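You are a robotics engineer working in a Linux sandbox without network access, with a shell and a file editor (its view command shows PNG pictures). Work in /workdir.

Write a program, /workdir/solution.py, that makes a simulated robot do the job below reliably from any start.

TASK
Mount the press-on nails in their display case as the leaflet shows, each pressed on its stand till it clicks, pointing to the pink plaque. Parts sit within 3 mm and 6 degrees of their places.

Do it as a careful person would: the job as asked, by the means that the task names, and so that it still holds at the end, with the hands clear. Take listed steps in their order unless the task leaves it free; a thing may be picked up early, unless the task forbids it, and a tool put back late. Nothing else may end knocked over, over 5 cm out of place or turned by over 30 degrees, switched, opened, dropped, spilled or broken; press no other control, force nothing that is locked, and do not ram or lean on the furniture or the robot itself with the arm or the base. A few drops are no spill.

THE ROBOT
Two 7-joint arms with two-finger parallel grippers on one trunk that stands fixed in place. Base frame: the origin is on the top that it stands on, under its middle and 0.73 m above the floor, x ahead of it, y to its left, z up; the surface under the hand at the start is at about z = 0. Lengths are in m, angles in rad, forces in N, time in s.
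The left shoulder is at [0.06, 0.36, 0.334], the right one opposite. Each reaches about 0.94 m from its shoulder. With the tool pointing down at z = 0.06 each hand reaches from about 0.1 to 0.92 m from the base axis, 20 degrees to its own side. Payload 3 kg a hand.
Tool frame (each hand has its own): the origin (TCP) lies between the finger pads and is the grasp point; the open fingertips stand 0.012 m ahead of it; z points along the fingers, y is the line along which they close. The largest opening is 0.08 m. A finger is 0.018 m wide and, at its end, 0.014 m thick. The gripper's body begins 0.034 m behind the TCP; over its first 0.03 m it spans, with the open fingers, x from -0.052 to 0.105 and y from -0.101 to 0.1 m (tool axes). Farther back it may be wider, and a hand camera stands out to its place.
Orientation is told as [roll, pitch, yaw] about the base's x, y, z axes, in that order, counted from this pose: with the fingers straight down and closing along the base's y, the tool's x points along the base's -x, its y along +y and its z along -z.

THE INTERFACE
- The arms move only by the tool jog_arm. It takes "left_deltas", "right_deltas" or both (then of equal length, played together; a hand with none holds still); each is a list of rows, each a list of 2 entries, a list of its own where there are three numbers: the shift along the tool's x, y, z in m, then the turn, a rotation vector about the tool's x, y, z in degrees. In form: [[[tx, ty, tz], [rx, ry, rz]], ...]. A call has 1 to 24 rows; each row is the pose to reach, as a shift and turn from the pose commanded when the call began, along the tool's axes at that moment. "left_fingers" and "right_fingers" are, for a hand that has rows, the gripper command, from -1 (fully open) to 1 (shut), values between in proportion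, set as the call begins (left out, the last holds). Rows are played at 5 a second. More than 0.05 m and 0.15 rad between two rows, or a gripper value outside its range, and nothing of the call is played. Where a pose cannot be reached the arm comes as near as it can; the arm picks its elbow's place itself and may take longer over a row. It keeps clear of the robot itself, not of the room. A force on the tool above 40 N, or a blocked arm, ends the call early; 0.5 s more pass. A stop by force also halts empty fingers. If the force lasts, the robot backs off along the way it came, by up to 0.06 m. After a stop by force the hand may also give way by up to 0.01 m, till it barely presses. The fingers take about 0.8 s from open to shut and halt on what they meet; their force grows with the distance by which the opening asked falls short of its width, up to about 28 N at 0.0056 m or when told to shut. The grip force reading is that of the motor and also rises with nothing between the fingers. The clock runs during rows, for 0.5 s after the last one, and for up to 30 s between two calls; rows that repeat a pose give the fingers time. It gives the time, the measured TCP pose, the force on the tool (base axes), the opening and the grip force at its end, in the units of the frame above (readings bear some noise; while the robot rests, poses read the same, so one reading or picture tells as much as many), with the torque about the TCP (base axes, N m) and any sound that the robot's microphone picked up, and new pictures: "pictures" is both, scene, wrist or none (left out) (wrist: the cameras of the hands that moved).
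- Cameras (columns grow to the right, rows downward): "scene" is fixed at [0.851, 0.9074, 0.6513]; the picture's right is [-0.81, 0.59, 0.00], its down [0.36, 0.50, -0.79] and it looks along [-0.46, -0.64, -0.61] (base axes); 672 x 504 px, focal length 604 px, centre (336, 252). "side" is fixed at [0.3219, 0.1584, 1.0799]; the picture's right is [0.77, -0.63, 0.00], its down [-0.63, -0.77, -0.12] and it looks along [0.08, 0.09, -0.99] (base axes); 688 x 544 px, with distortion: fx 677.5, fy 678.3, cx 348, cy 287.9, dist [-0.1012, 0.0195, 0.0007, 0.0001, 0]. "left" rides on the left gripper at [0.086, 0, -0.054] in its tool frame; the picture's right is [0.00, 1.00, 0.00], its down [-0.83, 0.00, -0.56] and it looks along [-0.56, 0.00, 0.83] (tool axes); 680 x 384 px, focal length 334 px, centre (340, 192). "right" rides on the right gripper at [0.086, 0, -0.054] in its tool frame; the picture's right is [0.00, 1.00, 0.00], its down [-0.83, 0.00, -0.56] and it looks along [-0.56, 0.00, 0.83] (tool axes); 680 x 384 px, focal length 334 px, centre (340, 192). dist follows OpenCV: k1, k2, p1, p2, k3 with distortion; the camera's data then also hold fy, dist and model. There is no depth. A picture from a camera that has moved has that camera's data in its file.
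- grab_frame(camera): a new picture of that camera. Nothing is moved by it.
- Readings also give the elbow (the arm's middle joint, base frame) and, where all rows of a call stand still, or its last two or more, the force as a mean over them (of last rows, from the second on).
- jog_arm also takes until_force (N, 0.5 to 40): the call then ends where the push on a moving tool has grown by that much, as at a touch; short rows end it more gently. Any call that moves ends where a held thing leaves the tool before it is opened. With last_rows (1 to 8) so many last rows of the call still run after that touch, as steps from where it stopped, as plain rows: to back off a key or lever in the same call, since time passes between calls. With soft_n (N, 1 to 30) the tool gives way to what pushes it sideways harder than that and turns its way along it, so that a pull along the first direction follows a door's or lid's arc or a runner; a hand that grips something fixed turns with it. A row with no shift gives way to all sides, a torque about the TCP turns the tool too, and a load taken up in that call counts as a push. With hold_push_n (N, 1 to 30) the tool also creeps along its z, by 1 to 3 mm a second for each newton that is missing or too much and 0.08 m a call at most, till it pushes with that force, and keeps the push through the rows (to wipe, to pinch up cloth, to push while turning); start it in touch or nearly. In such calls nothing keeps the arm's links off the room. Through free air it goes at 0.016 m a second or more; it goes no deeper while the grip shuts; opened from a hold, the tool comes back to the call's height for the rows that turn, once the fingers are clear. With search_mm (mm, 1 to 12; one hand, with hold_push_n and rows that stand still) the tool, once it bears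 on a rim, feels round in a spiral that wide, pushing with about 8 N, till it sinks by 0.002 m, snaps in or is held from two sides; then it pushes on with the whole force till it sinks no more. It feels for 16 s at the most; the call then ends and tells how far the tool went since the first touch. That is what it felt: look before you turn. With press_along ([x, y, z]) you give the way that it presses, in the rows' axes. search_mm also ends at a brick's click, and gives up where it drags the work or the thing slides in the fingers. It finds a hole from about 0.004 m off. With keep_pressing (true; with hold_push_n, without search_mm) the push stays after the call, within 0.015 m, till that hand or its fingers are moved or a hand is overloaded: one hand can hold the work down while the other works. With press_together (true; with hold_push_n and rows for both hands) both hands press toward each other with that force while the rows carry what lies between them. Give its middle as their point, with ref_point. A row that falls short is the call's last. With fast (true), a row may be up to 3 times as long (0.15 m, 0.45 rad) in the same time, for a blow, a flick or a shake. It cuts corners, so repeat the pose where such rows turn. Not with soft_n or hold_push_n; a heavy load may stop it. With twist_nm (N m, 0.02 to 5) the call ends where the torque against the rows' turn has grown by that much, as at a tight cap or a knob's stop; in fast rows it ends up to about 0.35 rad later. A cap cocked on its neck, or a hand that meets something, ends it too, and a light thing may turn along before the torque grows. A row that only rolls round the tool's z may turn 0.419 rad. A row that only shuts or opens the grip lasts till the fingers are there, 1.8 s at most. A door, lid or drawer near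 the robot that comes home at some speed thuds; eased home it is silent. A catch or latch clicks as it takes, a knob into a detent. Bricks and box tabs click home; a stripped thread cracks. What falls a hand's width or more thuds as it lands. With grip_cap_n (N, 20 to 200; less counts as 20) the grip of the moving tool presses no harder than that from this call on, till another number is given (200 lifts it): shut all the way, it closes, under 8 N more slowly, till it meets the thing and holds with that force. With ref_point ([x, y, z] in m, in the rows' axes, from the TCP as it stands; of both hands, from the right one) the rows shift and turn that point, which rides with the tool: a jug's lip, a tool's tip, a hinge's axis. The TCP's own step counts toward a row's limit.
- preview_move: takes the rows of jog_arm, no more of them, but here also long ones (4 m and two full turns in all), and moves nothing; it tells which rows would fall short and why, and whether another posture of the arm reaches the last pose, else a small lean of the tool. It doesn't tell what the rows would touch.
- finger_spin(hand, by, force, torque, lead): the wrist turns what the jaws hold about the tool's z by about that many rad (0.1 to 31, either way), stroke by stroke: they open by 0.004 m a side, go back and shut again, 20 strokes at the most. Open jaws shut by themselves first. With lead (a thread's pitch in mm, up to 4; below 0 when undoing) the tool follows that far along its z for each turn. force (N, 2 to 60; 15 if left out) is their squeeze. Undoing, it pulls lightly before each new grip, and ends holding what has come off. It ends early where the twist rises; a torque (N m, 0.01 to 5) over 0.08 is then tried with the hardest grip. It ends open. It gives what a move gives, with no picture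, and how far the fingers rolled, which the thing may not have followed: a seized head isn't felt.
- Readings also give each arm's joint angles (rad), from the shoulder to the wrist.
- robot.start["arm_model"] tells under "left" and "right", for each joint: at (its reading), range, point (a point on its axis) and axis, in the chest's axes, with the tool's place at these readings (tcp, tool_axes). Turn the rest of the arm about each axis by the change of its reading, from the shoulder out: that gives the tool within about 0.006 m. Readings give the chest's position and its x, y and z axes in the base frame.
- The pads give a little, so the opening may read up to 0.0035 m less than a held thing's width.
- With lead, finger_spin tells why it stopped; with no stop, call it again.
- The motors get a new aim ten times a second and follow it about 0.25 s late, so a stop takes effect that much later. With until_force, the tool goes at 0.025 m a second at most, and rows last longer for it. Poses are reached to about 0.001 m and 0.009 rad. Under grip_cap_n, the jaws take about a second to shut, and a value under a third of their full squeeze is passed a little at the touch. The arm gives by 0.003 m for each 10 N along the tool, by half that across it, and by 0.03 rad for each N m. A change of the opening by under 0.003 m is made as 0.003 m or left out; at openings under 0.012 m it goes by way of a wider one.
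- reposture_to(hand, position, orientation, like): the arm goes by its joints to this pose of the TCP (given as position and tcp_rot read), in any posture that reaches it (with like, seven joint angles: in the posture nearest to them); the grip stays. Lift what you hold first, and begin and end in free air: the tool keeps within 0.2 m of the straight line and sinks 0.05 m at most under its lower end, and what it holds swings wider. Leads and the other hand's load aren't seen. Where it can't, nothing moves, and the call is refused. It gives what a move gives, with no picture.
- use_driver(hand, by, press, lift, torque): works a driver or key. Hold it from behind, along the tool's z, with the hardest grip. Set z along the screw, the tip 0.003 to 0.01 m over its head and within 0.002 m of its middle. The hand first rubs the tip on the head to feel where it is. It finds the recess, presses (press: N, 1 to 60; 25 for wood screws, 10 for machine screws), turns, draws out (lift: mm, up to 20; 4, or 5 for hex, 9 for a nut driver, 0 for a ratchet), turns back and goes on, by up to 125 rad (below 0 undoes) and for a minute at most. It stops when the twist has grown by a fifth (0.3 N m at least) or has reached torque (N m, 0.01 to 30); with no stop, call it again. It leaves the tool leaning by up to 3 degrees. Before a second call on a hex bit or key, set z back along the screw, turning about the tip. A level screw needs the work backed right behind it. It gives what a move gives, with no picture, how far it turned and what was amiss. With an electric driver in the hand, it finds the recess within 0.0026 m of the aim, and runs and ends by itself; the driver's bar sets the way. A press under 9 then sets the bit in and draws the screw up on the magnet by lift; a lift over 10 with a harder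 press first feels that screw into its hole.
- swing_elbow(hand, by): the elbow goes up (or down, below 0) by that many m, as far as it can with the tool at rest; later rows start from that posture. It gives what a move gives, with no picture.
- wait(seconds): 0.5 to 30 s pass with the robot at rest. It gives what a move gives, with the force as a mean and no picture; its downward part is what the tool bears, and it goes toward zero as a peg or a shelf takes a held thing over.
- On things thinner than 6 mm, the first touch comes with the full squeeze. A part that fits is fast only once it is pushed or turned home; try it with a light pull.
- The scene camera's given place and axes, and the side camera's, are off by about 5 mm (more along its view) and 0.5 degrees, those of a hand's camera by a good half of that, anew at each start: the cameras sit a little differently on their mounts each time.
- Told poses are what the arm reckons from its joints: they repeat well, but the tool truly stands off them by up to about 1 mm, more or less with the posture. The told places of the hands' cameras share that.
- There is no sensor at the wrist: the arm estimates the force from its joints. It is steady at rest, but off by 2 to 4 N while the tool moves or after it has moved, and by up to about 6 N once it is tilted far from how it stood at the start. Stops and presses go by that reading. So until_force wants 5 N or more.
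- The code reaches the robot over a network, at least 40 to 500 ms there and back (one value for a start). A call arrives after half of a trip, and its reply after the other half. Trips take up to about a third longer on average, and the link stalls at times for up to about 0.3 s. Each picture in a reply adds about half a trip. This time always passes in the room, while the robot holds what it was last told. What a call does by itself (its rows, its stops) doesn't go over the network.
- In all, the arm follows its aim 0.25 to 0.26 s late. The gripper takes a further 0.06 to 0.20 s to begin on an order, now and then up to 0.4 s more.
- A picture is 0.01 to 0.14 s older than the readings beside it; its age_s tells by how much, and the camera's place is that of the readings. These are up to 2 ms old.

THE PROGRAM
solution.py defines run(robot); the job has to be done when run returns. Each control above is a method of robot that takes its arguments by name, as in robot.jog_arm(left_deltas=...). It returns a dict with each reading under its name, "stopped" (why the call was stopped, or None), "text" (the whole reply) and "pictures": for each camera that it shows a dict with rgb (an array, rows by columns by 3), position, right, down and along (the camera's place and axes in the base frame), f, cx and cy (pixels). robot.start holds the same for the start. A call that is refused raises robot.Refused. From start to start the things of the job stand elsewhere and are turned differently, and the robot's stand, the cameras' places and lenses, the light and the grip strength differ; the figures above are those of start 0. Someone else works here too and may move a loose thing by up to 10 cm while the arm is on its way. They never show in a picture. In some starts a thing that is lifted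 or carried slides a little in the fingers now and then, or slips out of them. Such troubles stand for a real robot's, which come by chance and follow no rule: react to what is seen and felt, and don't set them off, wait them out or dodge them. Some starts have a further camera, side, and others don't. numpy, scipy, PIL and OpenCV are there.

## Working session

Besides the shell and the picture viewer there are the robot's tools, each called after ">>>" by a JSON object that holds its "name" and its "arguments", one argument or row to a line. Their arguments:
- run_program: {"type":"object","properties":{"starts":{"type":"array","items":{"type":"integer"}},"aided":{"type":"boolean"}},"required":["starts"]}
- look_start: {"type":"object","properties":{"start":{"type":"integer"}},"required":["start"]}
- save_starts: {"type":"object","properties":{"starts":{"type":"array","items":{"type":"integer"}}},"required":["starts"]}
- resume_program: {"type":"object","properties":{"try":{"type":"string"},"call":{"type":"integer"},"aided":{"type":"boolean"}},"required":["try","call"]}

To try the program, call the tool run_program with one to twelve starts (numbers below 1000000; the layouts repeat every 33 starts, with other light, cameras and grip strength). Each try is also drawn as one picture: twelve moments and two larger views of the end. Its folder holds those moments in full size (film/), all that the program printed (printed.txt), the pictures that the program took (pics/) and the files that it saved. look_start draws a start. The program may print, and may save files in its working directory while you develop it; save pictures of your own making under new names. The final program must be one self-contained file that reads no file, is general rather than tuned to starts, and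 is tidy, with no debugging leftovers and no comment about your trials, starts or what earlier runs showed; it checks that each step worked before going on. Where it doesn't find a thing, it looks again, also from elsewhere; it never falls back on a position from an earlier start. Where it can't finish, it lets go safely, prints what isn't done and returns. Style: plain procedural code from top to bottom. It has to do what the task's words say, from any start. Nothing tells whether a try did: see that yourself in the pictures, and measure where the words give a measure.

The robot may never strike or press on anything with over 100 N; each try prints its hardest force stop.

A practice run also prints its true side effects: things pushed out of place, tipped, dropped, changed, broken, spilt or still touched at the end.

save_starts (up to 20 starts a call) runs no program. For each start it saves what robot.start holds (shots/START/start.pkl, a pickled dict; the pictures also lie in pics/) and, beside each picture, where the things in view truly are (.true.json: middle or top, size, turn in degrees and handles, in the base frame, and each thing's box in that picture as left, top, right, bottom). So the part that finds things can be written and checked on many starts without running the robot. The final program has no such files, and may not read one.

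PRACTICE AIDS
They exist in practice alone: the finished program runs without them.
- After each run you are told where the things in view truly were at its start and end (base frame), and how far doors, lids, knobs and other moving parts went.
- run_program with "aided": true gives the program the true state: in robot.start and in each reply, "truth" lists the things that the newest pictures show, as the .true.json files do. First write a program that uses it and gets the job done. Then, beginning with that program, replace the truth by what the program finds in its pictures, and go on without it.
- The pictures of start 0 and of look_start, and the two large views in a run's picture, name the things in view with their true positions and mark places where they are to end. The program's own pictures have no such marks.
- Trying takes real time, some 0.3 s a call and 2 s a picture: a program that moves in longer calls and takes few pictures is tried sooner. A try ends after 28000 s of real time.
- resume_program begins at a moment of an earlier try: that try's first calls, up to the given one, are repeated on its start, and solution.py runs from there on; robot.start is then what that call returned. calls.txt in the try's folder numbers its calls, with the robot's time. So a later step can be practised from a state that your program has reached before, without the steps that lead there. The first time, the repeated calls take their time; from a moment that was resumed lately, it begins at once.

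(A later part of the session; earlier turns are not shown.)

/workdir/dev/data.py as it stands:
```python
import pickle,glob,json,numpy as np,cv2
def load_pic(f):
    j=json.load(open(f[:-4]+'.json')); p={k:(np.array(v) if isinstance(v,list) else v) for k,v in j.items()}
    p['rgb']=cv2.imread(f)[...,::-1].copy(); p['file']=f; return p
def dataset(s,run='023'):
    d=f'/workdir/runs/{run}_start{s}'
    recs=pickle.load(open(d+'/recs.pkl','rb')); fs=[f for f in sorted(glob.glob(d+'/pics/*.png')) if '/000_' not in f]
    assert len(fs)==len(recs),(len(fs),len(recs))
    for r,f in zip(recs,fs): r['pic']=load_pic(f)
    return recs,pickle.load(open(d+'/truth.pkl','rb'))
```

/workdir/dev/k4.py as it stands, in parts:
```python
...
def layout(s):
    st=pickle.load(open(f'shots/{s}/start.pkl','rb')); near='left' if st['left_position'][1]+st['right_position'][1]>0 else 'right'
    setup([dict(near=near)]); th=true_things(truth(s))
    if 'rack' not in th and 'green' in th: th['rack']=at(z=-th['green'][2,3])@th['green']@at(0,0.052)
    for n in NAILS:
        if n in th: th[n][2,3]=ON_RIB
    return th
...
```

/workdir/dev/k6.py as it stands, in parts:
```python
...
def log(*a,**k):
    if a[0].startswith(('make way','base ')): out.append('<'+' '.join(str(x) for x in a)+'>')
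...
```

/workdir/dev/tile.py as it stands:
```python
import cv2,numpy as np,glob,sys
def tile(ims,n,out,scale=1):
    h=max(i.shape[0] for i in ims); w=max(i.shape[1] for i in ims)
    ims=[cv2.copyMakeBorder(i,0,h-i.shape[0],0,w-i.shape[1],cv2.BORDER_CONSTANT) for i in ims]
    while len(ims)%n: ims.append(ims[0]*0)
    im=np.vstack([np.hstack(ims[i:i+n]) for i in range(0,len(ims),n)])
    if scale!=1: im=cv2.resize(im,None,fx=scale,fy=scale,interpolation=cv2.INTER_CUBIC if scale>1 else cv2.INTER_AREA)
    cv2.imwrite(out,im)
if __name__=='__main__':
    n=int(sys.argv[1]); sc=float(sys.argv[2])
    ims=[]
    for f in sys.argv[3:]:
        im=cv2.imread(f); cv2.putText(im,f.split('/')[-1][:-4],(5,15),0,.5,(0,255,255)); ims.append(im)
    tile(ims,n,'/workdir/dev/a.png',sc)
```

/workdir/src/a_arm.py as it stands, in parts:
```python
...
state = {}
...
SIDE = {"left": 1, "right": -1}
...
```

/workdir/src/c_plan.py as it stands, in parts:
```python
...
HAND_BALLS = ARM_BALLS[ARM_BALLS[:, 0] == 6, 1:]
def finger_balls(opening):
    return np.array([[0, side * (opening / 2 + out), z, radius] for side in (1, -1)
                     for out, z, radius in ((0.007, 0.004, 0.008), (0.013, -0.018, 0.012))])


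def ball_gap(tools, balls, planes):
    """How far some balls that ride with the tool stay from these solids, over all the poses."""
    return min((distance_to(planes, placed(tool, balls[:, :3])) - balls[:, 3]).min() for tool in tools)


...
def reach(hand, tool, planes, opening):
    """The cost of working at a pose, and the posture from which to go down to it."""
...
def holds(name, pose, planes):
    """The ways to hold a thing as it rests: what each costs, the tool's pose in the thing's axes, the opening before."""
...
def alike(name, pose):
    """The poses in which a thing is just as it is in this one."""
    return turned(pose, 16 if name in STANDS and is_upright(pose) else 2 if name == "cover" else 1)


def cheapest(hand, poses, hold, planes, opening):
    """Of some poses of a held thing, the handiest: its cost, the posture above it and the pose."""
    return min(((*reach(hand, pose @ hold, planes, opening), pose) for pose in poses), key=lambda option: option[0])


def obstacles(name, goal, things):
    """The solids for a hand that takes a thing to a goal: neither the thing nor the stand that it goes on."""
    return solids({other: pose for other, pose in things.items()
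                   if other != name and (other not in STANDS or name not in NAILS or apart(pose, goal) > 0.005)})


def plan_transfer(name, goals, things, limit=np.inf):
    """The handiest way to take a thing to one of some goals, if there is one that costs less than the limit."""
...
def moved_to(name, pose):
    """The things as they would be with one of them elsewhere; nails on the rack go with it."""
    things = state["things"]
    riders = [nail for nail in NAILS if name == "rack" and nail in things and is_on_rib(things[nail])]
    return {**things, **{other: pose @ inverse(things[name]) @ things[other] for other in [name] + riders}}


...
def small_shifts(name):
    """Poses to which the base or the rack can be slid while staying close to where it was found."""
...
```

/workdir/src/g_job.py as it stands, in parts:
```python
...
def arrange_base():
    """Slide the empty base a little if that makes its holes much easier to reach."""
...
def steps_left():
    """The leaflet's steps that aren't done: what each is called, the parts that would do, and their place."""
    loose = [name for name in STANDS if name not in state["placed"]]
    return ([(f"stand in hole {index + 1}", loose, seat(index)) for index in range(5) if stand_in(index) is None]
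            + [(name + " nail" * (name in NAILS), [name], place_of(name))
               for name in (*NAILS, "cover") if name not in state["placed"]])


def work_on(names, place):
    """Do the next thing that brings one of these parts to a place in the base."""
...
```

```bash
cd /workdir && cat src/g_job.py; cat dev/k6.py dev/off.py dev/rv.py dev/dbg.py dev/build.py dev/lg.sh
```

```text
# ---------------------------------------------------------------- handling things

def grip(plan):
    """Close the fingers on a thing as planned; tells whether it lay where the plan has it."""
    name, hand, hold, things = plan["name"], plan["hand"], plan["hold"], state["things"]
    log("plan", name, hand, "cost %.1f" % plan["cost"], "lean %.2f" % math.asin((plan["pose"] @ hold)[2, 0]))
    things[name] = plan["pose"]
    learn_camera(hand)
    travel(hand, plan["joints"])
    set_fingers(hand, plan["opening"])
    views = [look(hand)]
    tool = confirm(name, views) @ hold
    if difference(tool, plan["pose"] @ hold) > 0.015:
        return False
    move(hand, at(z=0.06) @ tool, at(z=0.035 if name in (*STANDS, "cover") else 0.02) @ tool)
    pose = confirm(name, views + [look(hand)])
    if difference(pose @ hold, tool) > 0.008:
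        return False
    tool = pose @ hold
    if name in NAILS and not is_on_rib(pose):
        move(hand, at(z=0.008) @ tool, step=0.005)
        if not touch_down(hand, 0.013):
            raise Trouble(f"there is nothing under the {name}")
    else:
        move(hand, at(z=0.015) @ tool, tool, step=0.005, until_force=12)
        if name in NAILS:
            home_in(hand, tool, 0.00025)
    log("before grip", between(tool_of(hand), tool))
    set_fingers(hand, 0)
    log("after grip", between(tool_of(hand), tool), width_of(hand))
    if not -0.0045 < width_of(hand) - width_across(name) < 0.002:
        set_fingers(hand, plan["opening"])
        forget(name)
        raise Trouble(f"the fingers didn't get the {name}")
    return True


def pick(plan):
    """Take a thing up; tells whether it is in the hand."""
    name, hand, things = plan["name"], plan["hand"], state["things"]
    if not grip(plan):
        return False
    if name in NAILS and is_on_rib(things[name]):
        rib = inverse(things["rack"]) @ things[name]
        state["free ribs"].append(rib)
        state["rib way"] = rib[:3, 1]
    hold = inverse(things[name]) @ tool_of(hand)
    state["held"] = {"hand": hand, "name": name, "opening": plan["opening"], "sure": True,
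                     "hold": hold @ at(y=inverse(hold)[1, 3])}
    aim = state["aim"][hand]
    move(hand, at(z=0.012) @ aim, step=0.004)
    jog(hand, HOVER @ aim)
    return True


def carry(goals):
    """Bring the held thing above the handiest of some goals, and give that goal."""
    held = state["held"]
    planes = obstacles(held["name"], goals[0], state["things"])
    cost, joints, goal = cheapest(held["hand"], goals, held["hold"], planes, held["opening"] - 0.002)
    log("carry cost %.1f" % cost)
    if cost > 8:
        held["sure"] = False
    if joints is None:
        raise Trouble(f"the place for the {held['name']} is out of reach")
    travel(held["hand"], joints)
    return goal


def let_go(hand):
    state["held"] = None
    set_fingers(hand, min(width_of(hand) + 0.008, 0.08))
    move(hand, at(z=0.02) @ state["aim"][hand], step=0.005)
    jog(hand, at(z=0.07) @ state["aim"][hand])


def table_goals(name, posture=None):
    """Poses in which a thing can be left on the table."""
    posture = at(z=0.003 * (name in NAILS)) if posture is None else posture
    return [goal for spot in free_spots(name, 0.14 if name == "cover" else 0.07, 3) for goal in turned(spot @ posture, 12)]


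def set_down(goals):
    """Leave the held thing on the table, and look at it anew."""
    hand, name = state["held"]["hand"], state["held"]["name"]
    goal = carry(goals)
    tool = goal @ state["held"]["hold"]
    move(hand, at(z=0.02) @ tool, until_force=12)
    touch_down(hand, 0.024 if is_upright(goal) else 0.02)
    state["things"][name] = goal
    state["held"] = None
    forget(name)
    let_go(hand)


def set_upright(name):
    """Turn a fallen stand or nail so far that it tips onto its foot or its rim when let go."""
    if name in STANDS:
        postures = [at(z=0.0055, pitch=0.42)]
    else:
        postures = [at(z=0.053, roll=way * 1.22) for way in (1, -1)]
    goals = [goal for posture in postures for goal in table_goals(name, posture)]
    plan = plan_transfer(name, goals, state["things"])
    if plan["cost"] > 9 and make_way(name, goals, plan["cost"]):
        return
    if pick(plan):
        set_down(goals)


def slide(plan):
    """Slide the base or the rack over the table."""
    name, hand = plan["name"], plan["hand"]
    if grip(plan):
        change = plan["goal"] @ inverse(state["things"][name])
        before = tool_of(hand)
        aim = change @ state["aim"][hand]
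        aim = pose_from((*aim[:2, 3], before[2, 3]), turn(2, yaw_of(change)) @ state["aim"][hand][:3, :3])
        jog(hand, aim, step=0.006, until_force=15)
        state["things"].update(moved_to(name, tool_of(hand) @ inverse(before) @ state["things"][name]))
        let_go(hand)


def make_way(name, goals, cost):
    """Move the cover, the rack or the thing itself, if that makes its way to the goals easier; tells whether it did."""
    things, best, limit = state["things"], None, min(cost, 30)
    changes = [(name, table_goals(name)[::3])] if is_upright(things[name]) else []
    if name != "cover" and plan_transfer(name, goals, without(things, "cover"), limit - 1)["cost"] < limit:
        changes.insert(0, ("cover", table_goals("cover")))
    if name in NAILS and is_on_rib(things[name]) and state["free ribs"]:
        changes.insert(0, ("rack", small_shifts("rack")))
    for mover, poses in changes:
        handling = {"cover": 1, "rack": 1}.get(mover, 3 if mover in NAILS else 1)
        for pose in poses:
            after = plan_transfer(name, goals, moved_to(mover, pose), limit - handling)["cost"] + handling
            if after < limit:
                plan = plan_transfer(mover, alike(mover, pose), things, 3 * (limit - after))
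                if plan["cost"] < np.inf:
                    best, limit = plan, after + plan["cost"] / 3
    log("make way", name, "%.1f -> %.1f" % (cost, limit), best and best["name"])
    if best is None:
        if cost == np.inf:
            raise Trouble(f"the {name} is out of reach")
        return False
    if best["name"] == "rack":
        slide(best)
    elif pick(best):
        set_down(alike(best["name"], best["goal"]))
    return True


def arrange_base():
    """Slide the empty base a little if that makes its holes much easier to reach."""
    def awkwardness(base, limit):
        things = {**without(state["things"], "cover", *STANDS), "base": base}
        things.update({name: base @ seat(index) for index, name in enumerate(STANDS)})
        total = 0
        for name in ("red", "green", "blue", "purple", "white"):
            goal = base @ place_of(name)
            planes = obstacles(name, goal, things)
            place_only = min(extra + reach(hand, goal @ hold, planes, opening - 0.002)[0]
                             for extra, hold, opening in holds(name, goal, planes) for hand in SIDE)
            total += min(plan_transfer(name, [goal], things, 7)["cost"], 7 + min(place_only, 20))
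            if total > limit:
                break
        return total

    things = state["things"]
    best, limit = None, awkwardness(things["base"], np.inf) - 5
    log("base awkwardness %.1f" % (limit + 5))
    for pose in small_shifts("base") if limit > 12 else []:
        after = awkwardness(pose, limit)
        if after < limit:
            plan = plan_transfer("base", [pose], things, 3 * (limit - after))
            if plan["cost"] < np.inf:
                best, limit = plan, after + plan["cost"] / 3
    log("base then %.1f" % limit, best is not None)
    if best:
        slide(best)
    state["base arranged"] = not best or difference(things["base"], best["goal"]) < 0.01


# ---------------------------------------------------------------- the job

def line_up(name, place):
    """Bring the held part just above its place; gives the place and the tool's pose for it."""
    held, things = state["held"], state["things"]
    hand = held["hand"]
    goal = carry(alike(name, things["base"] @ place))
    place, planned = inverse(things["base"]) @ goal, goal @ held["hold"]
    views = [look(hand)]
    check_hold(views[0])
    tool = confirm("base", views) @ place @ held["hold"]
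    if difference(tool, planned) > 0.02:
        raise Trouble("the base or the hold isn't as planned")
    move(hand, at(z=0.07) @ tool, at(z=0.058 if name == "cover" else 0.025) @ tool, until_force=12)
    views.append(look(hand))
    check_hold(views[1])
    tool = confirm("base", views) @ place @ held["hold"]
    if name == "cover":
        move(hand, at(z=0.055) @ tool, at(z=0.016) @ tool, step=0.005, until_force=8)
    move(hand, at(z=0.014) @ tool, until_force=8)
    home_in(hand, at(z=0.014) @ tool, 0.0005)
    return place, tool


def sink_in(hand, tool):
    """Lower a stand into its hole or the cover over the insert; where it lands on the edge, try a little aside."""
    above = state["aim"][hand]
    forward, sideways = np.cross((0, 0, 1), tool[:3, 1]), tool[:3, 1]
    for ahead, aside in ((0, 0), (1, 0), (-1, 0), (0, 1), (0, -1), (2, 0), (-2, 0)):
        if ahead or aside:
            move(hand, at(z=0.004) @ state["aim"][hand], step=0.004)
            move(hand, at(*0.0014 * (ahead * forward + aside * sideways)) @ above, step=0.003)
        touch_down(hand, 0.019, 6)
        log("lowered", ahead, aside, between(tool_of(hand), tool))
        if tool_of(hand)[2, 3] < tool[2, 3] + 0.0032:
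            return
    state["held"]["sure"] = False
    raise Trouble(f"the {state['held']['name']} doesn't go in")


def press_on(hand, tool):
    """Press the held nail onto its stand till it clicks."""
    touch_down(hand, 0.02, 5)
    touching = state["aim"][hand]
    for depth in (0, 0.003, 0.0045, 0.006, 0.0075, 0.009, 0.011):
        reply = jog(hand, at(z=-depth) @ touching, step=0.0015) if depth else state["reading"]
        log("press", depth, between(tool_of(hand), tool), reply[hand + "_wrist_force"], state["clicked"])
        if state["clicked"] or reply[hand + "_wrist_force"][2] > 28:
            break
    jog(hand, at(z=tool_of(hand)[2, 3] - touching[2, 3]) @ touching)
    if not state["clicked"]:
        state["held"]["misses"] = state["held"].get("misses", 0) + 1
        state["held"]["sure"] = state["held"]["misses"] < 2
        raise Trouble(f"the {state['held']['name']} nail didn't click")


def check_placed(name, views):
    """Make sure that a part sits in its place."""
    expected = state["things"][name]
    views = hiding(views, *(nail for nail in NAILS if nail in state["placed"] and name in STANDS))
    pose = fit(views, looks_of(name), expected, [0.003, 0.003, 0.0003, 0.01, 0.01, 0.1 * (name not in STANDS)], (10, 6, 4, 3, 2, 2))
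    share = agreement(views, looks_of(name), pose)
    log("placed", name, "agreement %.2f" % share, between(expected, pose), error=(name, expected))


def install(name, place):
    """Put the held part in its place."""
    hand = state["held"]["hand"]
    place, tool = line_up(name, place)
    state["clicked"] = False
    if name in NAILS:
        press_on(hand, tool)
    else:
        sink_in(hand, tool)
    state["placed"][name] = place
    let_go(hand)
    note("base", state["things"]["base"])
    views = [look(hand)]
    confirm("base", views)
    check_placed(name, views)


def steps_left():
    """The leaflet's steps that aren't done: what each is called, the parts that would do, and their place."""
    loose = [name for name in STANDS if name not in state["placed"]]
    return ([(f"stand in hole {index + 1}", loose, seat(index)) for index in range(5) if stand_in(index) is None]
            + [(name + " nail" * (name in NAILS), [name], place_of(name))
               for name in (*NAILS, "cover") if name not in state["placed"]])


def work_on(names, place):
    """Do the next thing that brings one of these parts to a place in the base."""
    things, held = state["things"], state["held"]
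    goals = alike(names[0], things["base"] @ place)
    if held:
        if held["name"] in names and held["sure"] and is_upright(things[held["name"]] if held["name"] == "cover" else at()):
            install(held["name"], place)
        else:
            set_down(table_goals(held["name"]))
        return
    fallen = [name for name in names if not is_upright(things[name])]
    if fallen:
        set_upright(fallen[0])
        return
    plan = {"cost": np.inf}
    for name in sorted(names, key=lambda name: apart(things[name], goals[0])):
        plan = min(plan, plan_transfer(name, goals, things, plan["cost"] - 0.5), key=lambda option: option["cost"])
    if plan["cost"] > 5 and make_way(plan.get("name", names[0]), goals, plan["cost"]):
        return
    if pick(plan):
        check_hold(look(plan["hand"]))


def back_off():
    """Bring the hands up into free air."""
    for hand in SIDE:
        rise(hand, 0.16 if is_held("cover") else 0.12)


def begin(robot):
    """The hands start over the work, so the wall is on the side away from them."""
    side = 1 if robot.start["left_position"][1] + robot.start["right_position"][1] > 0 else -1
    state.update({"robot": robot, "reading": dict(robot.start), "near": "left" if side > 0 else "right",
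                  "along": np.array([1, side, 0]) / math.sqrt(2), "inward": np.array([1, -side, 0]) / math.sqrt(2),
                  "things": {}, "last seen": {}, "home": {}, "placed": {}, "held": None, "clicked": False,
                  "free ribs": [], "base arranged": False, "failed": [], "rng": np.random.default_rng(0),
                  "mount": {hand: CAMERA for hand in SIDE}, "calibrated": set(),
                  "table tint": {hand: np.float32([0.22, 0.03, 4.8]) for hand in SIDE}})
    state["aim"] = {hand: tool_of(hand) for hand in SIDE}


def run(robot):
    begin(robot)
    for hand in SIDE:
        rise(hand, 0.34)
    tries = {}
    while steps_left():
        step, names, place = steps_left()[0]
        tries[step] = tries.get(step, 0) + 1
        if tries[step] > 14:
            break
        try:
            back_off()
            find_missing()
            if not state["base arranged"]:
                arrange_base()
            else:
                work_on(names, place)
        except Trouble as trouble:
            print(f"{step}: {trouble}")
            log("TROUBLE", step, trouble)
    back_off()
    if steps_left():
        print("Not done: " + ", ".join(step for step, _, _ in steps_left()))
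# offline: walk through the job with the planner only
from k4 import *
def log(*a,**k):
    if a[0].startswith(('make way','base ')): out.append('<'+' '.join(str(x) for x in a)+'>')
def slide(plan):
    state['things'].update(moved_to(plan['name'],plan['goal'])); out.append('SLIDE %s %s%.1f'%(plan['name'],plan['hand'][0],plan['cost']))
def pick(plan):
    n=plan['name']; th=state['things']; out.append('%s%s%.1f'%(n[0].upper(),plan['hand'][0],plan['cost']))
    if n in NAILS and is_on_rib(th[n]): rib=inverse(th['rack'])@th[n]; state['free ribs'].append(rib); state['rib way']=rib[:3,1]
    state['held']=dict(plan,sure=True); return True
def set_down(goals): h=state['held']; state['things'][h['name']]=h['goal']; state['held']=None; out.append('down')
def install(name,place): state['placed'][name]=place; state['held']=None; note('base',state['things']['base'])
look=check_hold=lambda *a:None
if __name__=='__main__':
  for s in map(int,sys.argv[1:]):
    th=layout(s); state['things']=th; state['home']=dict(th); out=[]; t0=time.time(); arrange_base()
    try:
        for _ in range(40):
            if not steps_left(): break
            work_on(*steps_left()[0][1:])
    except Trouble as e: out.append('!!! '+str(e))
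    print(s,state['near'][0],*out,'%.0fs'%(time.time()-t0),flush=True)
# offline harness: program pieces + dataset views
import sys,glob,pickle,re,ast,time; sys.path.insert(0,'/workdir/dev')
for f in sorted(glob.glob('/workdir/src/*.py')): exec(compile(open(f).read(),f,'exec'))
from data import *
from tile import tile
np.set_printoptions(suppress=True,linewidth=200,precision=2)
TRUE={'nail display base':'base','clear cover':'cover','leaflet':'leaflet','nail drying block':'rack'}
def true_things(T):
    out={}; k=0
    for t in T:
        n=TRUE.get(t['name']) or (t['name'].split()[0] if 'tip' in t['name'] else None)
        if t['name']=='nail stand': n='stand %d'%k; k+=1
        if n: out[n]=at(*t['centre'][:2],t['centre'][2] if n in NAILS else t['foot_top_z'][0],math.radians(t['yaw']))
    return out
REST={True:[-1.3,-.1,0,2.3,0,.95,-.8],False:[.15,-.95,0,2.85,0,1.25,-.6]}
def setup(recs):
    near=recs[0]['near']; side=SIDE[near]
    state.update(near=near,along=np.array([1,side,0])/2**.5,inward=np.array([1,-side,0])/2**.5,mount={h:CAMERA for h in SIDE},things={},placed={},held=None,failed=[],home={}); state.update({'last seen':{},'free ribs':[]})
    state['table tint']={h:np.float32([.22,.03,4.8]) for h in SIDE}
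def view_of(r):
    h=r['hand']; tool=pose_from(*r['pose']) if isinstance(r['pose'],tuple) else r['pose']
    state['reading']={h+'_position':tool[:3,3],h+'_tcp_rot':Rotation.from_matrix((tool@DOWNWARD)[:3,:3]).as_euler('xyz'),h+'_width':r['width'],OTHER[h]+'_joint angles':REST[OTHER[h]==state['near']]}
    v=make_view(r['pic'],h); v['tag']=r['tag']; v['hand']=h; return v
COL=dict(table=(200,170,255),white=(255,255,255),dark=(40,40,40),plaque=(255,0,255),cover=(150,150,100),gold=(0,200,255),wood=(20,70,140),red=(0,0,255),blue=(255,0,0),green=(0,160,0),purple=(160,0,130))
def tint_pic(v): return (sum(v['tints'][k][...,None]*np.float32(c) for k,c in COL.items())*(.5+.5*v['open'][...,None])).astype('uint8')
def draw(v,items,box=None,z=1,gam=.7):
    im=(255*(v['rgb'][...,::-1]/255)**gam).astype('uint8')
    if box is None: box=(0,0,680,384)
    x0,y0,w,h=[int(b) for b in box]; im=cv2.copyMakeBorder(im,200,200,200,200,0)[y0+200:y0+200+h,x0+200:x0+200+w]
    im=cv2.resize(im,None,fx=z,fy=z,interpolation=cv2.INTER_CUBIC)
    for shape,pose,*c in items:
        own,_,_=outline(v,shape,pose)
        for p in project(v,placed(pose,own)): cv2.circle(im,tuple(np.int32(((p-(x0,y0)+.5)*z-.5)*16)),int(8*z**.5),c[0] if c else (0,255,0),-1,cv2.LINE_AA,4)
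    return im
def around(v,pose,w,h=None):
    h=h or w; c=project(v,pose[:3,3]).clip((-100+w/2,-100+h/2),(780-w/2,484-h/2)); return (c[0]-w/2,c[1]-h/2,w,h)
def prepared(s,keep=lambda r:True,run='023'):
    recs,T=dataset(s,run); setup(recs)
    for h in SIDE:
        rs=[r for r in recs if r['hand']==h]
        use=[r for r in rs if r['width']>.07][:2]+[r for r in rs if r['tag'].startswith('hover') and r['width']<.05][-3:]
        if use: calibrate(h,[view_of(r) for r in use])
    return [view_of(r) for r in recs if keep(r)],true_things(T)
def slim(v,*t): return dict(v,tints={k:v['tints'][k] for k in t})
def report(groups):
    E=[]
    for G in groups:
        d=G['pose'][:3,3]-G['true'][:3,3]; tool=G['views'][0]['tool']; f=-tool[:2,1]; y=tool[:2,1]/np.linalg.norm(tool[:2,1]); x=np.array([-y[1],y[0]])
        E.append([1000*d[:2]@x,1000*d[:2]@y,1000*d[2],math.degrees(wrap(yaw_of(G['pose'])-yaw_of(G['true']))),G['ag']])
    E=np.array(E); print('toward camera, lateral, z, yaw, ag: mean',E.mean(0),'sd',E.std(0),'max',np.abs(E).max(0),'min ag %.2f'%E[:,4].min()); return E
# replay of logged views
from off import *
import os
def log(*a,**k): pass
class Run:
    def __init__(s,name):
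        s.d='/workdir/runs/'+name; s.recs=pickle.load(open(s.d+'/views.pkl','rb'))
        s.files=[f for f in sorted(glob.glob(s.d+'/pics/*.png')) if '/000_' not in f]; s.log=open(s.d+'/log.txt').read().split('\n')
        s.after={}; k=None
        for l in s.log:
            m=re.match(r'\d+ picture (\d+)',l)
            if m: k=int(m[1])-1; s.after[k]=[]
            elif l.startswith('#') and k is not None: s.after[k].append(l[2:])
    def load(s,k):
        r=s.recs[k]; setup([r]); state.update(pickle.loads(pickle.dumps({x:r[x] for x in ('things','placed','held','mount','table tint','reading')}))); state['last seen']={}
        return r
    def view(s,k):
        r=s.load(k); v=make_view(load_pic(s.files[k]),r['hand']); v['hand']=r['hand']; v['truth']=r['truth']; return v
    def where(s,pat): return [k for k,a in s.after.items() if any(re.search(pat,l) for l in a)]
def runs(pat): return [Run(os.path.basename(d)) for d in sorted(glob.glob('/workdir/runs/'+pat)) if os.path.exists(d+'/views.pkl')]
def short(t): return TRUE.get(t['name']) or (t['name'].split()[0] if 'tip' in t['name'] else 'stand' if t['name']=='nail stand' else t['name'])
def truth_of(v,name,pose):
    c=pose[:3,3] if name in NAILS else placed(pose,(points_of(name).min(0)+points_of(name).max(0))/2)
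    ts=[t for t in v['truth'] or [] if short(t)==name.split()[0]]
    if not ts: return None,None
    t=min(ts,key=lambda t:np.linalg.norm(c-t['centre'])); return t,1000*(c-t['centre'])
def in_tool(v,e):
    t=v['tool']; x=t[:2,0]/np.linalg.norm(t[:2,0]); return np.array([e[:2]@x,e[:2]@t[:2,1],e[2]])


# ---- development only
import pickle, time, traceback
TRUE={'nail display base':'base','clear cover':'cover','leaflet':'leaflet','nail drying block':'rack'}
def short(t): return TRUE.get(t['name']) or (t['name'].split()[0] if 'tip' in t['name'] else 'stand' if t['name']=='nail stand' else t['name'])
class Logged:
    def __init__(s,r): s.r=r; s.start=r.start; s.Refused=r.Refused; s.n=0; s.pic=0; s.f=open('log.txt','w'); s.truth=r.start.get('truth') or []; s.views=[]
    def __getattr__(s,name):
        def f(**kw):
            s.n+=1
            a={k:((len(v),np.round(v[-1],4).tolist()) if k.endswith('deltas') else np.round(v,3).tolist() if isinstance(v,(list,float)) else v) for k,v in kw.items() if k not in('hand','orientation')}
            try: r=getattr(s.r,name)(**kw)
            except s.Refused as e:
                print(s.n,name,a,'REFUSED',e,file=s.f,flush=True); raise
            h='left' if 'left' in str(kw) else 'right'
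            extra=[l for l in r['text'].split('\n') if not l.startswith(('left_','left e','left j','right_','right e','right j','chest','time','stops so'))]
            if name=='grab_frame':
                s.pic+=1; print(s.n,'picture',s.pic,h,file=s.f,flush=True)
                if 'truth' in r: s.truth=r['truth']+[t for t in s.truth if t['name'] not in [u['name'] for u in r['truth']]]
                s.views.append(dict(n=s.n,hand=h,reading={k:v for k,v in state['reading'].items() if k not in('pictures','text','truth')},truth=r.get('truth'),**{k:pickle.loads(pickle.dumps(state[k])) for k in ('things','placed','held','mount','near','table tint')}))
                pickle.dump(s.views,open('views.pkl','wb'))
            else: print(s.n,name,h[0],a,'->',r.get('time'),r.get(h+'_position'),r.get(h+'_tcp_rot'),'F',r.get(h+'_wrist_force'),'w',r.get(h+'_width'),r.get(h+'_joint angles'),[e[:200] for e in extra],file=s.f,flush=True)
            return r
        return f
def fmt(a): return '[%.1f %.1f %.1f mm %.1f %.1f %.1f deg]'%(*a[:3]*1000,*np.degrees(a[3:])) if isinstance(a,np.ndarray) and a.shape==(6,) else np.round(a,4) if isinstance(a,(float,np.ndarray)) else a
def log(*a,error=None):
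    a=[fmt(x) for x in a]
    if error and getattr(state['robot'],'truth',None):
        name,pose=error; pts=placed(pose,points_of(name)); c=pose[:3,3] if name in NAILS else placed(pose,(points_of(name).min(0)+points_of(name).max(0))/2)
        ts=[t for t in state['robot'].truth if short(t)==name.split()[0]]
        if ts:
            t=min(ts,key=lambda t:np.linalg.norm(c-t['centre'])); d=1000*(c-t['centre'])
            a.append('| err %.1f %.1f %.1f yaw %.0f tilt %.0f true tilt %s'%(*d,0 if name in STANDS else math.degrees(wrap(yaw_of(pose)-math.radians(t['yaw']))),math.degrees(math.acos(min(pose[2,2],1))),t.get('tilt')))
    print('#',*a,file=state['robot'].f,flush=True)
_run=run
def run(robot):
    t=time.time(); c=time.process_time(); r=Logged(robot)
    try: _run(r)
    except Exception: print(traceback.format_exc()[-700:]); print(traceback.format_exc(),file=r.f,flush=True)
    print('calls',r.n,'pics',r.pic,'real %.0f cpu %.0f'%(time.time()-t,time.process_time()-c))
# no arguments: the final program (log lines removed); "dbg ...": with logging
import sys,glob,re
text=''.join(open(p).read() for p in sorted(glob.glob('/workdir/src/*.py')))
if 'dbg' not in sys.argv: text=''.join(l for l in text.splitlines(True) if not re.match(r'\s*log\(',l))
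open('/workdir/solution.py','w').write(text+''.join(open('/workdir/dev/%s.py'%a).read() for a in sys.argv[1:]))
#!/bin/bash
# lg.sh run pattern before after : compact log excerpt
grep -E -B${3:-0} -A${4:-0} -m${5:-99} "$2" runs/$1/log.txt | sed -E "s/'(left|right)_//g; s/jog_arm/jog/; s/reposture_to/rep/; s/; the commanded pose is now the measured one//; s/, /,/g" | cut -c1-${W:-330}
```

```bash
cd /workdir/dev && cat k4.py | head -40
```

```text
from off import *
from lay import truth
import os; os.chdir('/workdir')
def layout(s):
    st=pickle.load(open(f'shots/{s}/start.pkl','rb')); near='left' if st['left_position'][1]+st['right_position'][1]>0 else 'right'
    setup([dict(near=near)]); th=true_things(truth(s))
    if 'rack' not in th and 'green' in th: th['rack']=at(z=-th['green'][2,3])@th['green']@at(0,0.052)
    for n in NAILS:
        if n in th: th[n][2,3]=ON_RIB
    return th
def f(p): return '%s%.1f'%(p[1][0],p[0]) if len(p)>1 else '----'
if __name__=='__main__':
  for s in range(int(sys.argv[1]),33,2):
    th=layout(s); out=[]; t0=time.time(); base=th['base']; st=[n for n in th if 'stand' in n]
    pl=solids(without(th,*st))
    out+=['%.1f'%min(e+cheapest(h,alike('stand',th[n]),hold,solids(without(th,n)),w)[0] for h in SIDE for e,hold,w in holds(n)) for n in st]+['|']
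    for k in range(5):
        out.append('%.1f'%min(e+cheapest(h,alike('stand',base@seat(k)),hold,pl,.018)[0] for h in SIDE for e,hold,w in holds('stand')))
    th=without(th,*st); th.update({'stand %d'%k:base@seat(k) for k in range(5)}); out.append('|')
    for n in NAILS:
        if n not in th: out.append('?'); continue
        g=goal_of(n,base); p=plan_transfer(n,g,th); o=f(p)
        if len(p)==1:
            o='('+f(plan_transfer(n,g,without(th,'cover')))+' '+f(plan_transfer(n,th[n],without(th,'cover')))+' '+f(plan_transfer(n,g,{**without(th,'cover'),n:g}))+')'
        out.append(o); th[n]=g
    out+=['|',f(plan_transfer('cover',goal_of('cover',base),th)) if 'cover' in th else '?']
    print(s,state['near'][0],*out,'%.0fs'%(time.time()-t0),flush=True)
```

```bash
cd /workdir/dev && python3 - <<'E'
import re
s=open('off.py').read()
s=s.replace("from data import *","def log(*a,**k): pass\nfrom data import *")
s=s.replace("state.update({'last seen':{},'free ribs':[]})","state.update({'last seen':{},'free ribs':[],'clicked':False,'base arranged':False,'rng':np.random.default_rng(0)})")
open('off.py','w').write(s)
s=open('k6.py').read()
s=s.replace("if __name__=='__main__':","import off\nfor k in 'log slide pick set_down install look check_hold'.split(): setattr(off,k,globals()[k])\nif __name__=='__main__':")
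open('k6.py','w').write(s)
E
(OMP_NUM_THREADS=1 timeout 560 python3 k6.py 0 2 4 6 8 10 12 14 16 18 20 22 24 26 28 30 32 > /tmp/k6a.txt 2>&1 &) ; OMP_NUM_THREADS=1 timeout 560 python3 k6.py 1 3 5 7 9 11 13 15 17 19 21 23 25 27 29 31 > /tmp/k6b.txt 2>&1; cat /tmp/k6a.txt /tmp/k6b.txt
```

```text
0 l <base awkwardness 67.8> <base then 20.2 True> SLIDE base r1.3 Sr2.0 Sr2.5 Sr2.0 Sl2.2 Sl1.8 Rr3.3 Br3.8 <make way white inf -> 5.0 white> Wr3.1 down Wr1.0 Pr2.4 Gr2.4 Cr0.8 33s
2 r <base awkwardness 21.1> <base then 16.1 False> Sl0.7 Sl1.4 Sl1.8 Sl2.1 Sl4.1 Rl1.3 <make way blue 6.4 -> 6.4 None> Br6.4 Wl2.6 Pl2.5 <make way green inf -> 30.0 None> !!! the green is out of reach 46s
4 l <base awkwardness 74.5> <base then 29.6 True> SLIDE base l4.6 Sr1.5 Sr2.4 Sl4.3 <make way stand 0 inf -> 30.0 None> !!! the stand 0 is out of reach 39s
6 l <base awkwardness 14.4> <base then 9.4 False> Sl1.0 Sr0.8 Sl2.4 Sr2.6 <make way stand 1 inf -> 30.0 None> !!! the stand 1 is out of reach 20s
8 r <base awkwardness 7.7> <base then 2.7 False> Sl1.1 Sl2.3 Sl2.4 Sl1.9 Sl3.4 Rr1.1 Br1.3 Wr1.7 Pr1.6 Gr1.9 Cl0.6 9s
10 l <base awkwardness 6.6> <base then 1.6 False> Sr1.0 Sr0.8 Sl1.9 Sl2.3 Sl2.0 Rl1.2 Bl1.6 Wr1.2 Pr1.2 Gr1.0 Cl2.0 9s
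12 l <base awkwardness 5.9> <base then 0.9 False> Sl0.1 Sl0.4 Sl1.5 Sl3.4 Sl4.0 Rl0.6 Bl1.3 <make way white inf -> 2.9 cover> Cr0.6 down Wl1.7 Pl0.3 Gl1.6 Cl0.8 15s
14 l <base awkwardness 18.4> <base then 13.4 False> Sr1.2 Sr0.9 Sl1.1 Sl1.1 Sl0.7 Rr1.2 <make way blue inf -> 30.0 None> !!! the blue is out of reach 32s
16 r <base awkwardness 8.7> <base then 3.7 False> Sr0.5 Sl0.9 Sl1.8 Sl1.6 <make way stand 3 inf -> 30.0 None> !!! the stand 3 is out of reach 17s
18 r <base awkwardness 17.1> <base then 12.1 False> Sl1.0 Sl1.1 Sl1.5 Sl3.1 Sr4.1 Rr2.8 Br3.1 Wl2.9 Pr4.3 Gr3.5 Cl1.0 35s
20 l <base awkwardness 26.8> <base then 12.6 True> SLIDE base l5.0 Sr1.5 Sr2.8 Sl2.6 Sl2.2 Sl2.7 Rr2.5 Br2.0 Wr2.0 Pr2.2 Gr2.3 Cr1.5 41s
22 r <base awkwardness 14.0> <base then 9.0 False> Sl0.8 Sl0.9 Sl2.0 Sl2.7 Sl2.0 Rr2.3 Br2.8 Wr2.7 Pr2.7 Gr3.1 Cl0.6 10s
24 l <base awkwardness 13.2> <base then 8.2 False> Sl0.7 Sr1.4 Sl1.6 Sl1.4 Sl1.3 Rr1.2 <make way blue inf -> 30.0 None> !!! the blue is out of reach 9s
26 r <base awkwardness 39.7> <base then 21.0 True> SLIDE base r8.2 Sl1.7 Sl2.0 Sl1.4 Sl1.2 Sl3.9 Rr3.5 Br3.1 <make way white 5.4 -> 5.4 None> Wr5.4 Pr3.4 Gr3.4 Cl1.1 27s
28 l <base awkwardness 25.3> <base then 20.3 False> Sr1.0 Sr2.3 Sr2.2 Sr2.9 Sl3.0 Rr2.9 <make way blue inf -> 30.0 None> !!! the blue is out of reach 44s
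30 r <base awkwardness 3.6> <base then -1.4 False> Sl0.9 Sl0.8 Sl1.1 Sl1.5 Sr2.9 Rr0.6 Br0.6 Wr0.8 Pr0.3 Gr0.9 Cr0.8 5s
32 l <base awkwardness 7.0> <base then 2.0 False> Sr0.7 Sr1.0 Sl1.3 Sl1.0 Sr1.8 Rr1.5 Br2.0 Wr1.2 Pl1.1 Gl0.8 Cr0.6 7s
1 l <base awkwardness 6.5> <base then 1.5 False> Sr0.9 Sl1.9 Sr3.2 Sl3.3 Sl3.2 <make way red inf -> 2.2 cover> Cl0.2 down Rr1.2 Br1.2 Wr1.9 Pr0.9 Gr0.9 Cr0.7 15s
3 l <base awkwardness 112.7> <base then 17.1 True> SLIDE base l2.2 Sr2.2 Sl2.7 Sl1.9 Sl1.7 Sl1.1 Rr3.6 Bl3.5 Wl3.6 Pl2.7 Gl2.5 Cl3.3 36s
5 l <base awkwardness 23.8> <base then 15.0 True> SLIDE base r2.3 Sl2.6 Sl3.0 Sl2.6 Sl1.7 Sl1.4 Rr1.2 Br2.4 Wr1.4 <make way purple inf -> 30.0 None> !!! the purple is out of reach 57s
7 l <base awkwardness 13.7> <base then 8.7 False> Sr1.2 Sr1.2 Sr1.6 Sr1.8 Sr2.2 Rl1.1 <make way blue inf -> 30.0 None> !!! the blue is out of reach 9s
9 r <base awkwardness 12.3> <base then 7.3 False> Sl0.7 Sl0.8 Sl0.8 Sr2.2 <make way stand 1 inf -> 30.0 None> !!! the stand 1 is out of reach 6s
11 r <base awkwardness 14.6> <base then 9.6 False> Sl0.7 Sl1.0 Sl0.9 Sl0.9 Sl2.6 Rr1.7 Br2.2 Wr3.9 Pr2.6 Gr3.8 Cl0.6 5s
13 l <base awkwardness 10.4> <base then 5.4 False> Sl0.8 Sr1.5 Sr1.5 Sr1.5 Sl1.9 Rr1.4 Br2.3 Wr2.8 Pr2.1 Gr1.5 Cr0.6 5s
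15 r <base awkwardness 16.6> <base then 11.6 False> Sl1.2 Sl1.0 Sl0.9 Sl2.3 <make way stand 0 inf -> 30.0 None> !!! the stand 0 is out of reach 14s
17 l <base awkwardness 23.4> <base then 15.1 True> SLIDE base l0.4 Sl0.5 Sr1.0 Sl0.4 Sr0.9 Sr2.0 Rr1.8 Br2.7 Wr1.2 <make way purple inf -> 30.0 None> !!! the purple is out of reach 46s
19 r <base awkwardness 18.9> <base then 13.3 True> SLIDE base l1.2 Sl0.7 Sl1.7 Sl1.7 Sr1.3 Sr1.6 Rl1.4 Br2.8 Wl3.0 Pr2.5 Gr4.1 Cl0.6 51s
21 r <base awkwardness 73.3> <base then 26.4 True> SLIDE base l0.6 Sl1.0 Sl0.8 Sl0.8 Sl1.9 Sl3.1 Rr2.1 Br3.2 <make way white 5.4 -> 4.3 white> Wr1.4 down Wl0.8 <make way purple inf -> 6.8 purple> Pr0.0 down Pr3.7 <make way green inf -> 4.6 green> Gr1.0 down Gl1.2 Cl0.6 64s
23 l <base awkwardness 59.8> <base then 11.8 True> SLIDE base r1.7 Sr2.2 Sl3.0 Sl1.8 Sl1.5 Sl0.9 Rr4.7 Br2.5 Wr1.6 Pr1.1 Gr0.9 Cr1.5 43s
25 l <base awkwardness 62.0> <base then 11.2 True> SLIDE base r1.6 Sr1.3 Sr1.0 Sr1.9 Sr2.9 Sl2.9 Rr1.2 Br1.9 Wr2.2 Pr2.5 Gl3.1 Cr1.0 50s
27 l <base awkwardness 9.4> <base then 4.4 False> Sl1.2 Sl2.6 Sl2.7 Sl4.2 <make way stand 1 5.1 -> 5.1 None> Sl5.1 Rr1.2 Bl3.3 Wr1.9 Pr1.2 Gr1.4 Cr0.8 23s
29 l <base awkwardness 9.9> <base then 4.9 False> Sr1.3 Sl0.5 Sl0.3 Sl0.4 Sl0.2 Rr1.8 Br1.6 Wr1.2 Pl4.5 Gr1.0 Cl0.1 3s
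31 r <base awkwardness 71.1> <base then 15.3 True> SLIDE base l1.8 Sl0.7 Sl1.4 Sl1.9 Sl2.5 Sl2.7 Rr2.2 Br3.0 Wr3.0 Pr2.7 Gr3.4 Cl1.0 33s
```

```bash
cd /workdir/dev && cat > k7.py <<'E'
from k6 import *
import k6,off
def upto(s,stopname):
    th=layout(s); state['things']=th; state['home']=dict(th); k6.out=[]
    arrange_base()
    for _ in range(40):
        try:
            if not steps_left(): break
            work_on(*steps_left()[0][1:])
        except Trouble as e: print(e); break
    return th
E
cat > /tmp/t.py <<'E'
import sys; sys.path.insert(0,'/workdir/dev')
from k7 import *
for s in (7,24,14):
    th=upto(s,None)
    name=steps_left()[0][1][0]; goals=[th['base']@steps_left()[0][2]]
    ss=small_shifts('rack'); print(s,name,len(ss))
    print([ '%.1f'%plan_transfer(name,goals,moved_to('rack',p))['cost'] for p in ss])
    print([ '%.1f'%plan_transfer('rack',[p],th)['cost'] for p in ss])
    pl=obstacles('rack',th['rack'],th)
    for e,hold,op in holds('rack',th['rack'],pl):
        tool=th['rack']@hold; print(tool[:3,3],op,ball_gap([tool],finger_balls(op),pl),ball_gap([tool],HAND_BALLS,pl),[reach(h,tool,pl,op)[0] for h in SIDE])
E
OMP_NUM_THREADS=1 python3 /tmp/t.py
```

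```text
the blue is out of reach
7 blue 24
['1.7', '1.7', '2.8', '2.0', '1.8', '1.6', '1.9', 'inf', '1.9', '1.6', '1.7', '2.9', '2.4', '1.8', '1.6', '1.8', '3.1', '1.4', '1.4', '1.6', 'inf', '2.5', '1.8', '2.2']
['inf', 'inf', 'inf', 'inf', 'inf', 'inf', 'inf', 'inf', 'inf', 'inf', 'inf', 'inf', 'inf', 'inf', 'inf', 'inf', 'inf', 'inf', 'inf', 'inf', 'inf', 'inf', 'inf', 'inf']
[ 0.22 -0.05  0.03] 0.026 -0.0008152907939969721 0.025143200000000008 [inf, inf]
[ 0.22 -0.05  0.03] 0.026 -0.0008152907939969374 0.01718470920600307 [inf, inf]
[ 0.22 -0.05  0.03] 0.026 -0.0008152907939969721 0.00898722121028394 [inf, inf]
[ 0.22 -0.05  0.03] 0.026 -0.0008152907939969582 0.025143200000000008 [inf, inf]
[ 0.22 -0.05  0.03] 0.026 -0.000815290793996979 0.014990561001142325 [inf, inf]
[ 0.22 -0.05  0.03] 0.026 -0.0008152907939969443 0.026026928359109528 [inf, inf]
the blue is out of reach
24 blue 38
['1.4', '1.5', '2.0', '3.2', 'inf', 'inf', 'inf', '2.0', '1.3', '1.7', 'inf', 'inf', 'inf', 'inf', 'inf', '1.5', '1.3', '1.4', '1.7', '3.2', 'inf', 'inf', '2.3', '1.2', '1.4', '2.7', 'inf', 'inf', 'inf', '1.5', '1.3', '1.6', '1.9', '3.0', '2.7', '1.7', '2.4', '1.5']
['inf', 'inf', 'inf', 'inf', 'inf', 'inf', 'inf', 'inf', 'inf', 'inf', 'inf', 'inf', 'inf', 'inf', 'inf', 'inf', 'inf', 'inf', 'inf', 'inf', 'inf', 'inf', 'inf', 'inf', 'inf', 'inf', 'inf', 'inf', 'inf', 'inf', 'inf', 'inf', 'inf', 'inf', 'inf', 'inf', 'inf', 'inf']
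[0.24 0.04 0.03] 0.026 -0.0008567999999999944 0.025143200000000008 [inf, inf]
[0.24 0.04 0.03] 0.026 -0.0013912761765044364 0.016608723823495587 [inf, inf]
[0.23 0.04 0.03] 0.026 -0.0012953352874926806 0.00898722121028394 [inf, inf]
[0.24 0.04 0.03] 0.026 -0.0008567999999999944 0.025143200000000008 [inf, inf]
[0.23 0.04 0.03] 0.026 -0.0013912761765043809 0.014990561001142325 [inf, inf]
[0.24 0.04 0.03] 0.026 -0.0012953352874926806 0.026026928359109528 [inf, inf]
the blue is out of reach
14 blue 28
['3.3', 'inf', 'inf', 'inf', 'inf', 'inf', '2.6', 'inf', 'inf', '3.8', '2.1', '2.4', '4.1', 'inf', 'inf', 'inf', 'inf', '2.3', '2.0', '1.9', '1.5', '1.7', '2.1', '4.1', 'inf', 'inf', 'inf', '3.2']
['inf', 'inf', 'inf', 'inf', 'inf', 'inf', 'inf', 'inf', 'inf', 'inf', 'inf', 'inf', 'inf', 'inf', 'inf', 'inf', 'inf', 'inf', 'inf', 'inf', 'inf', 'inf', 'inf', 'inf', 'inf', 'inf', 'inf', 'inf']
[0.21 0.03 0.03] 0.026 -0.0008567999999999944 0.01322737206203094 [inf, inf]
[0.21 0.03 0.03] 0.026 -0.0015407267223658157 0.014915825713961179 [inf, inf]
[0.21 0.03 0.03] 0.026 -0.0012953352874926806 0.00898722121028394 [inf, inf]
[0.21 0.03 0.03] 0.026 -0.0008567999999999944 0.01322737206203094 [inf, inf]
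[0.21 0.03 0.03] 0.026 -0.0015407267223658157 0.011538918410100758 [inf, inf]
[0.21 0.03 0.03] 0.026 -0.0012953352874926806 0.014583227312360104 [inf, inf]
```

```bash
cd /workdir/dev && cat > /tmp/t.py <<'E'
import sys; sys.path.insert(0,'/workdir/dev')
from k7 import *
for s in (4,6,16,9,15):
    th=upto(s,None)
    names=steps_left()[0][1]; goals=alike(names[0],th['base']@steps_left()[0][2])
    print('==',s,state['near'],names,'goal',goals[0][:3,3])
    for name in names:
      pl=obstacles(name,goals[0],th); print(name,th[name][:3,3])
      for e,hold,op in holds(name,th[name],pl):
        if hold[0,0]>0: continue
        print(' lean %.2f'%math.asin(hold[2,0]),'pick',['%.1f'%cheapest(h,alike(name,th[name]),hold,pl,op)[0] for h in SIDE],'put',['%.1f'%cheapest(h,goals,hold,pl,op-.002)[0] for h in SIDE])
E
OMP_NUM_THREADS=1 python3 /tmp/t.py
```

```text
the stand 0 is out of reach
== 4 left ['stand 0', 'stand 3'] goal [0.25 0.33 0.01]
stand 0 [0.59 0.5  0.  ]
 lean -0.00 pick ['0.0', 'inf'] put ['inf', 'inf']
 lean 0.25 pick ['0.0', 'inf'] put ['inf', 'inf']
 lean -0.25 pick ['0.0', 'inf'] put ['inf', '1.2']
 lean 0.50 pick ['0.0', 'inf'] put ['inf', '1.5']
 lean -0.45 pick ['0.0', 'inf'] put ['inf', '1.1']
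 lean 0.75 pick ['0.0', 'inf'] put ['inf', '1.2']
stand 3 [0.37 0.54 0.  ]
 lean -0.00 pick ['0.3', 'inf'] put ['inf', 'inf']
 lean 0.25 pick ['0.1', 'inf'] put ['inf', 'inf']
 lean -0.25 pick ['0.0', 'inf'] put ['inf', '1.2']
 lean 0.50 pick ['0.0', 'inf'] put ['inf', '1.5']
 lean -0.45 pick ['0.0', 'inf'] put ['inf', '1.1']
 lean 0.75 pick ['0.0', 'inf'] put ['inf', '1.2']
the stand 1 is out of reach
== 6 left ['stand 1'] goal [0.23 0.27 0.01]
stand 1 [0.54 0.52 0.  ]
 lean -0.00 pick ['0.0', 'inf'] put ['inf', 'inf']
 lean 0.25 pick ['0.0', 'inf'] put ['inf', 'inf']
 lean -0.25 pick ['0.0', 'inf'] put ['inf', '0.7']
 lean 0.50 pick ['0.0', 'inf'] put ['inf', 'inf']
 lean -0.45 pick ['0.0', 'inf'] put ['inf', '0.9']
 lean 0.75 pick ['0.0', 'inf'] put ['inf', 'inf']
the stand 3 is out of reach
== 16 right ['stand 3'] goal [ 0.32 -0.26  0.01]
stand 3 [ 0.17 -0.32  0.  ]
 lean -0.00 pick ['inf', 'inf'] put ['0.3', 'inf']
 lean 0.25 pick ['inf', 'inf'] put ['0.3', '1.8']
 lean -0.25 pick ['inf', 'inf'] put ['0.5', '1.8']
 lean 0.50 pick ['inf', 'inf'] put ['0.7', '1.9']
 lean -0.45 pick ['inf', 'inf'] put ['0.7', '0.8']
 lean 0.75 pick ['inf', 'inf'] put ['inf', '1.0']
the stand 1 is out of reach
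== 9 right ['stand 1'] goal [ 0.38 -0.3   0.01]
stand 1 [ 0.08 -0.05  0.  ]
 lean -0.00 pick ['inf', 'inf'] put ['0.3', '3.0']
 lean 0.25 pick ['inf', 'inf'] put ['0.1', '0.3']
 lean -0.25 pick ['inf', 'inf'] put ['0.1', '0.3']
 lean 0.50 pick ['inf', 'inf'] put ['0.2', '0.2']
 lean -0.45 pick ['inf', 'inf'] put ['0.7', '1.1']
 lean 0.75 pick ['inf', 'inf'] put ['0.5', '0.3']
the stand 0 is out of reach
== 15 right ['stand 0'] goal [ 0.43 -0.24  0.01]
stand 0 [ 0.2  -0.33  0.  ]
 lean -0.00 pick ['inf', 'inf'] put ['0.2', '0.3']
 lean 0.25 pick ['inf', 'inf'] put ['0.1', '0.1']
 lean -0.25 pick ['inf', 'inf'] put ['0.1', '0.1']
 lean 0.50 pick ['inf', 'inf'] put ['0.1', '0.1']
 lean -0.45 pick ['inf', 'inf'] put ['0.1', '0.1']
 lean 0.75 pick ['inf', 'inf'] put ['0.3', '0.3']
```

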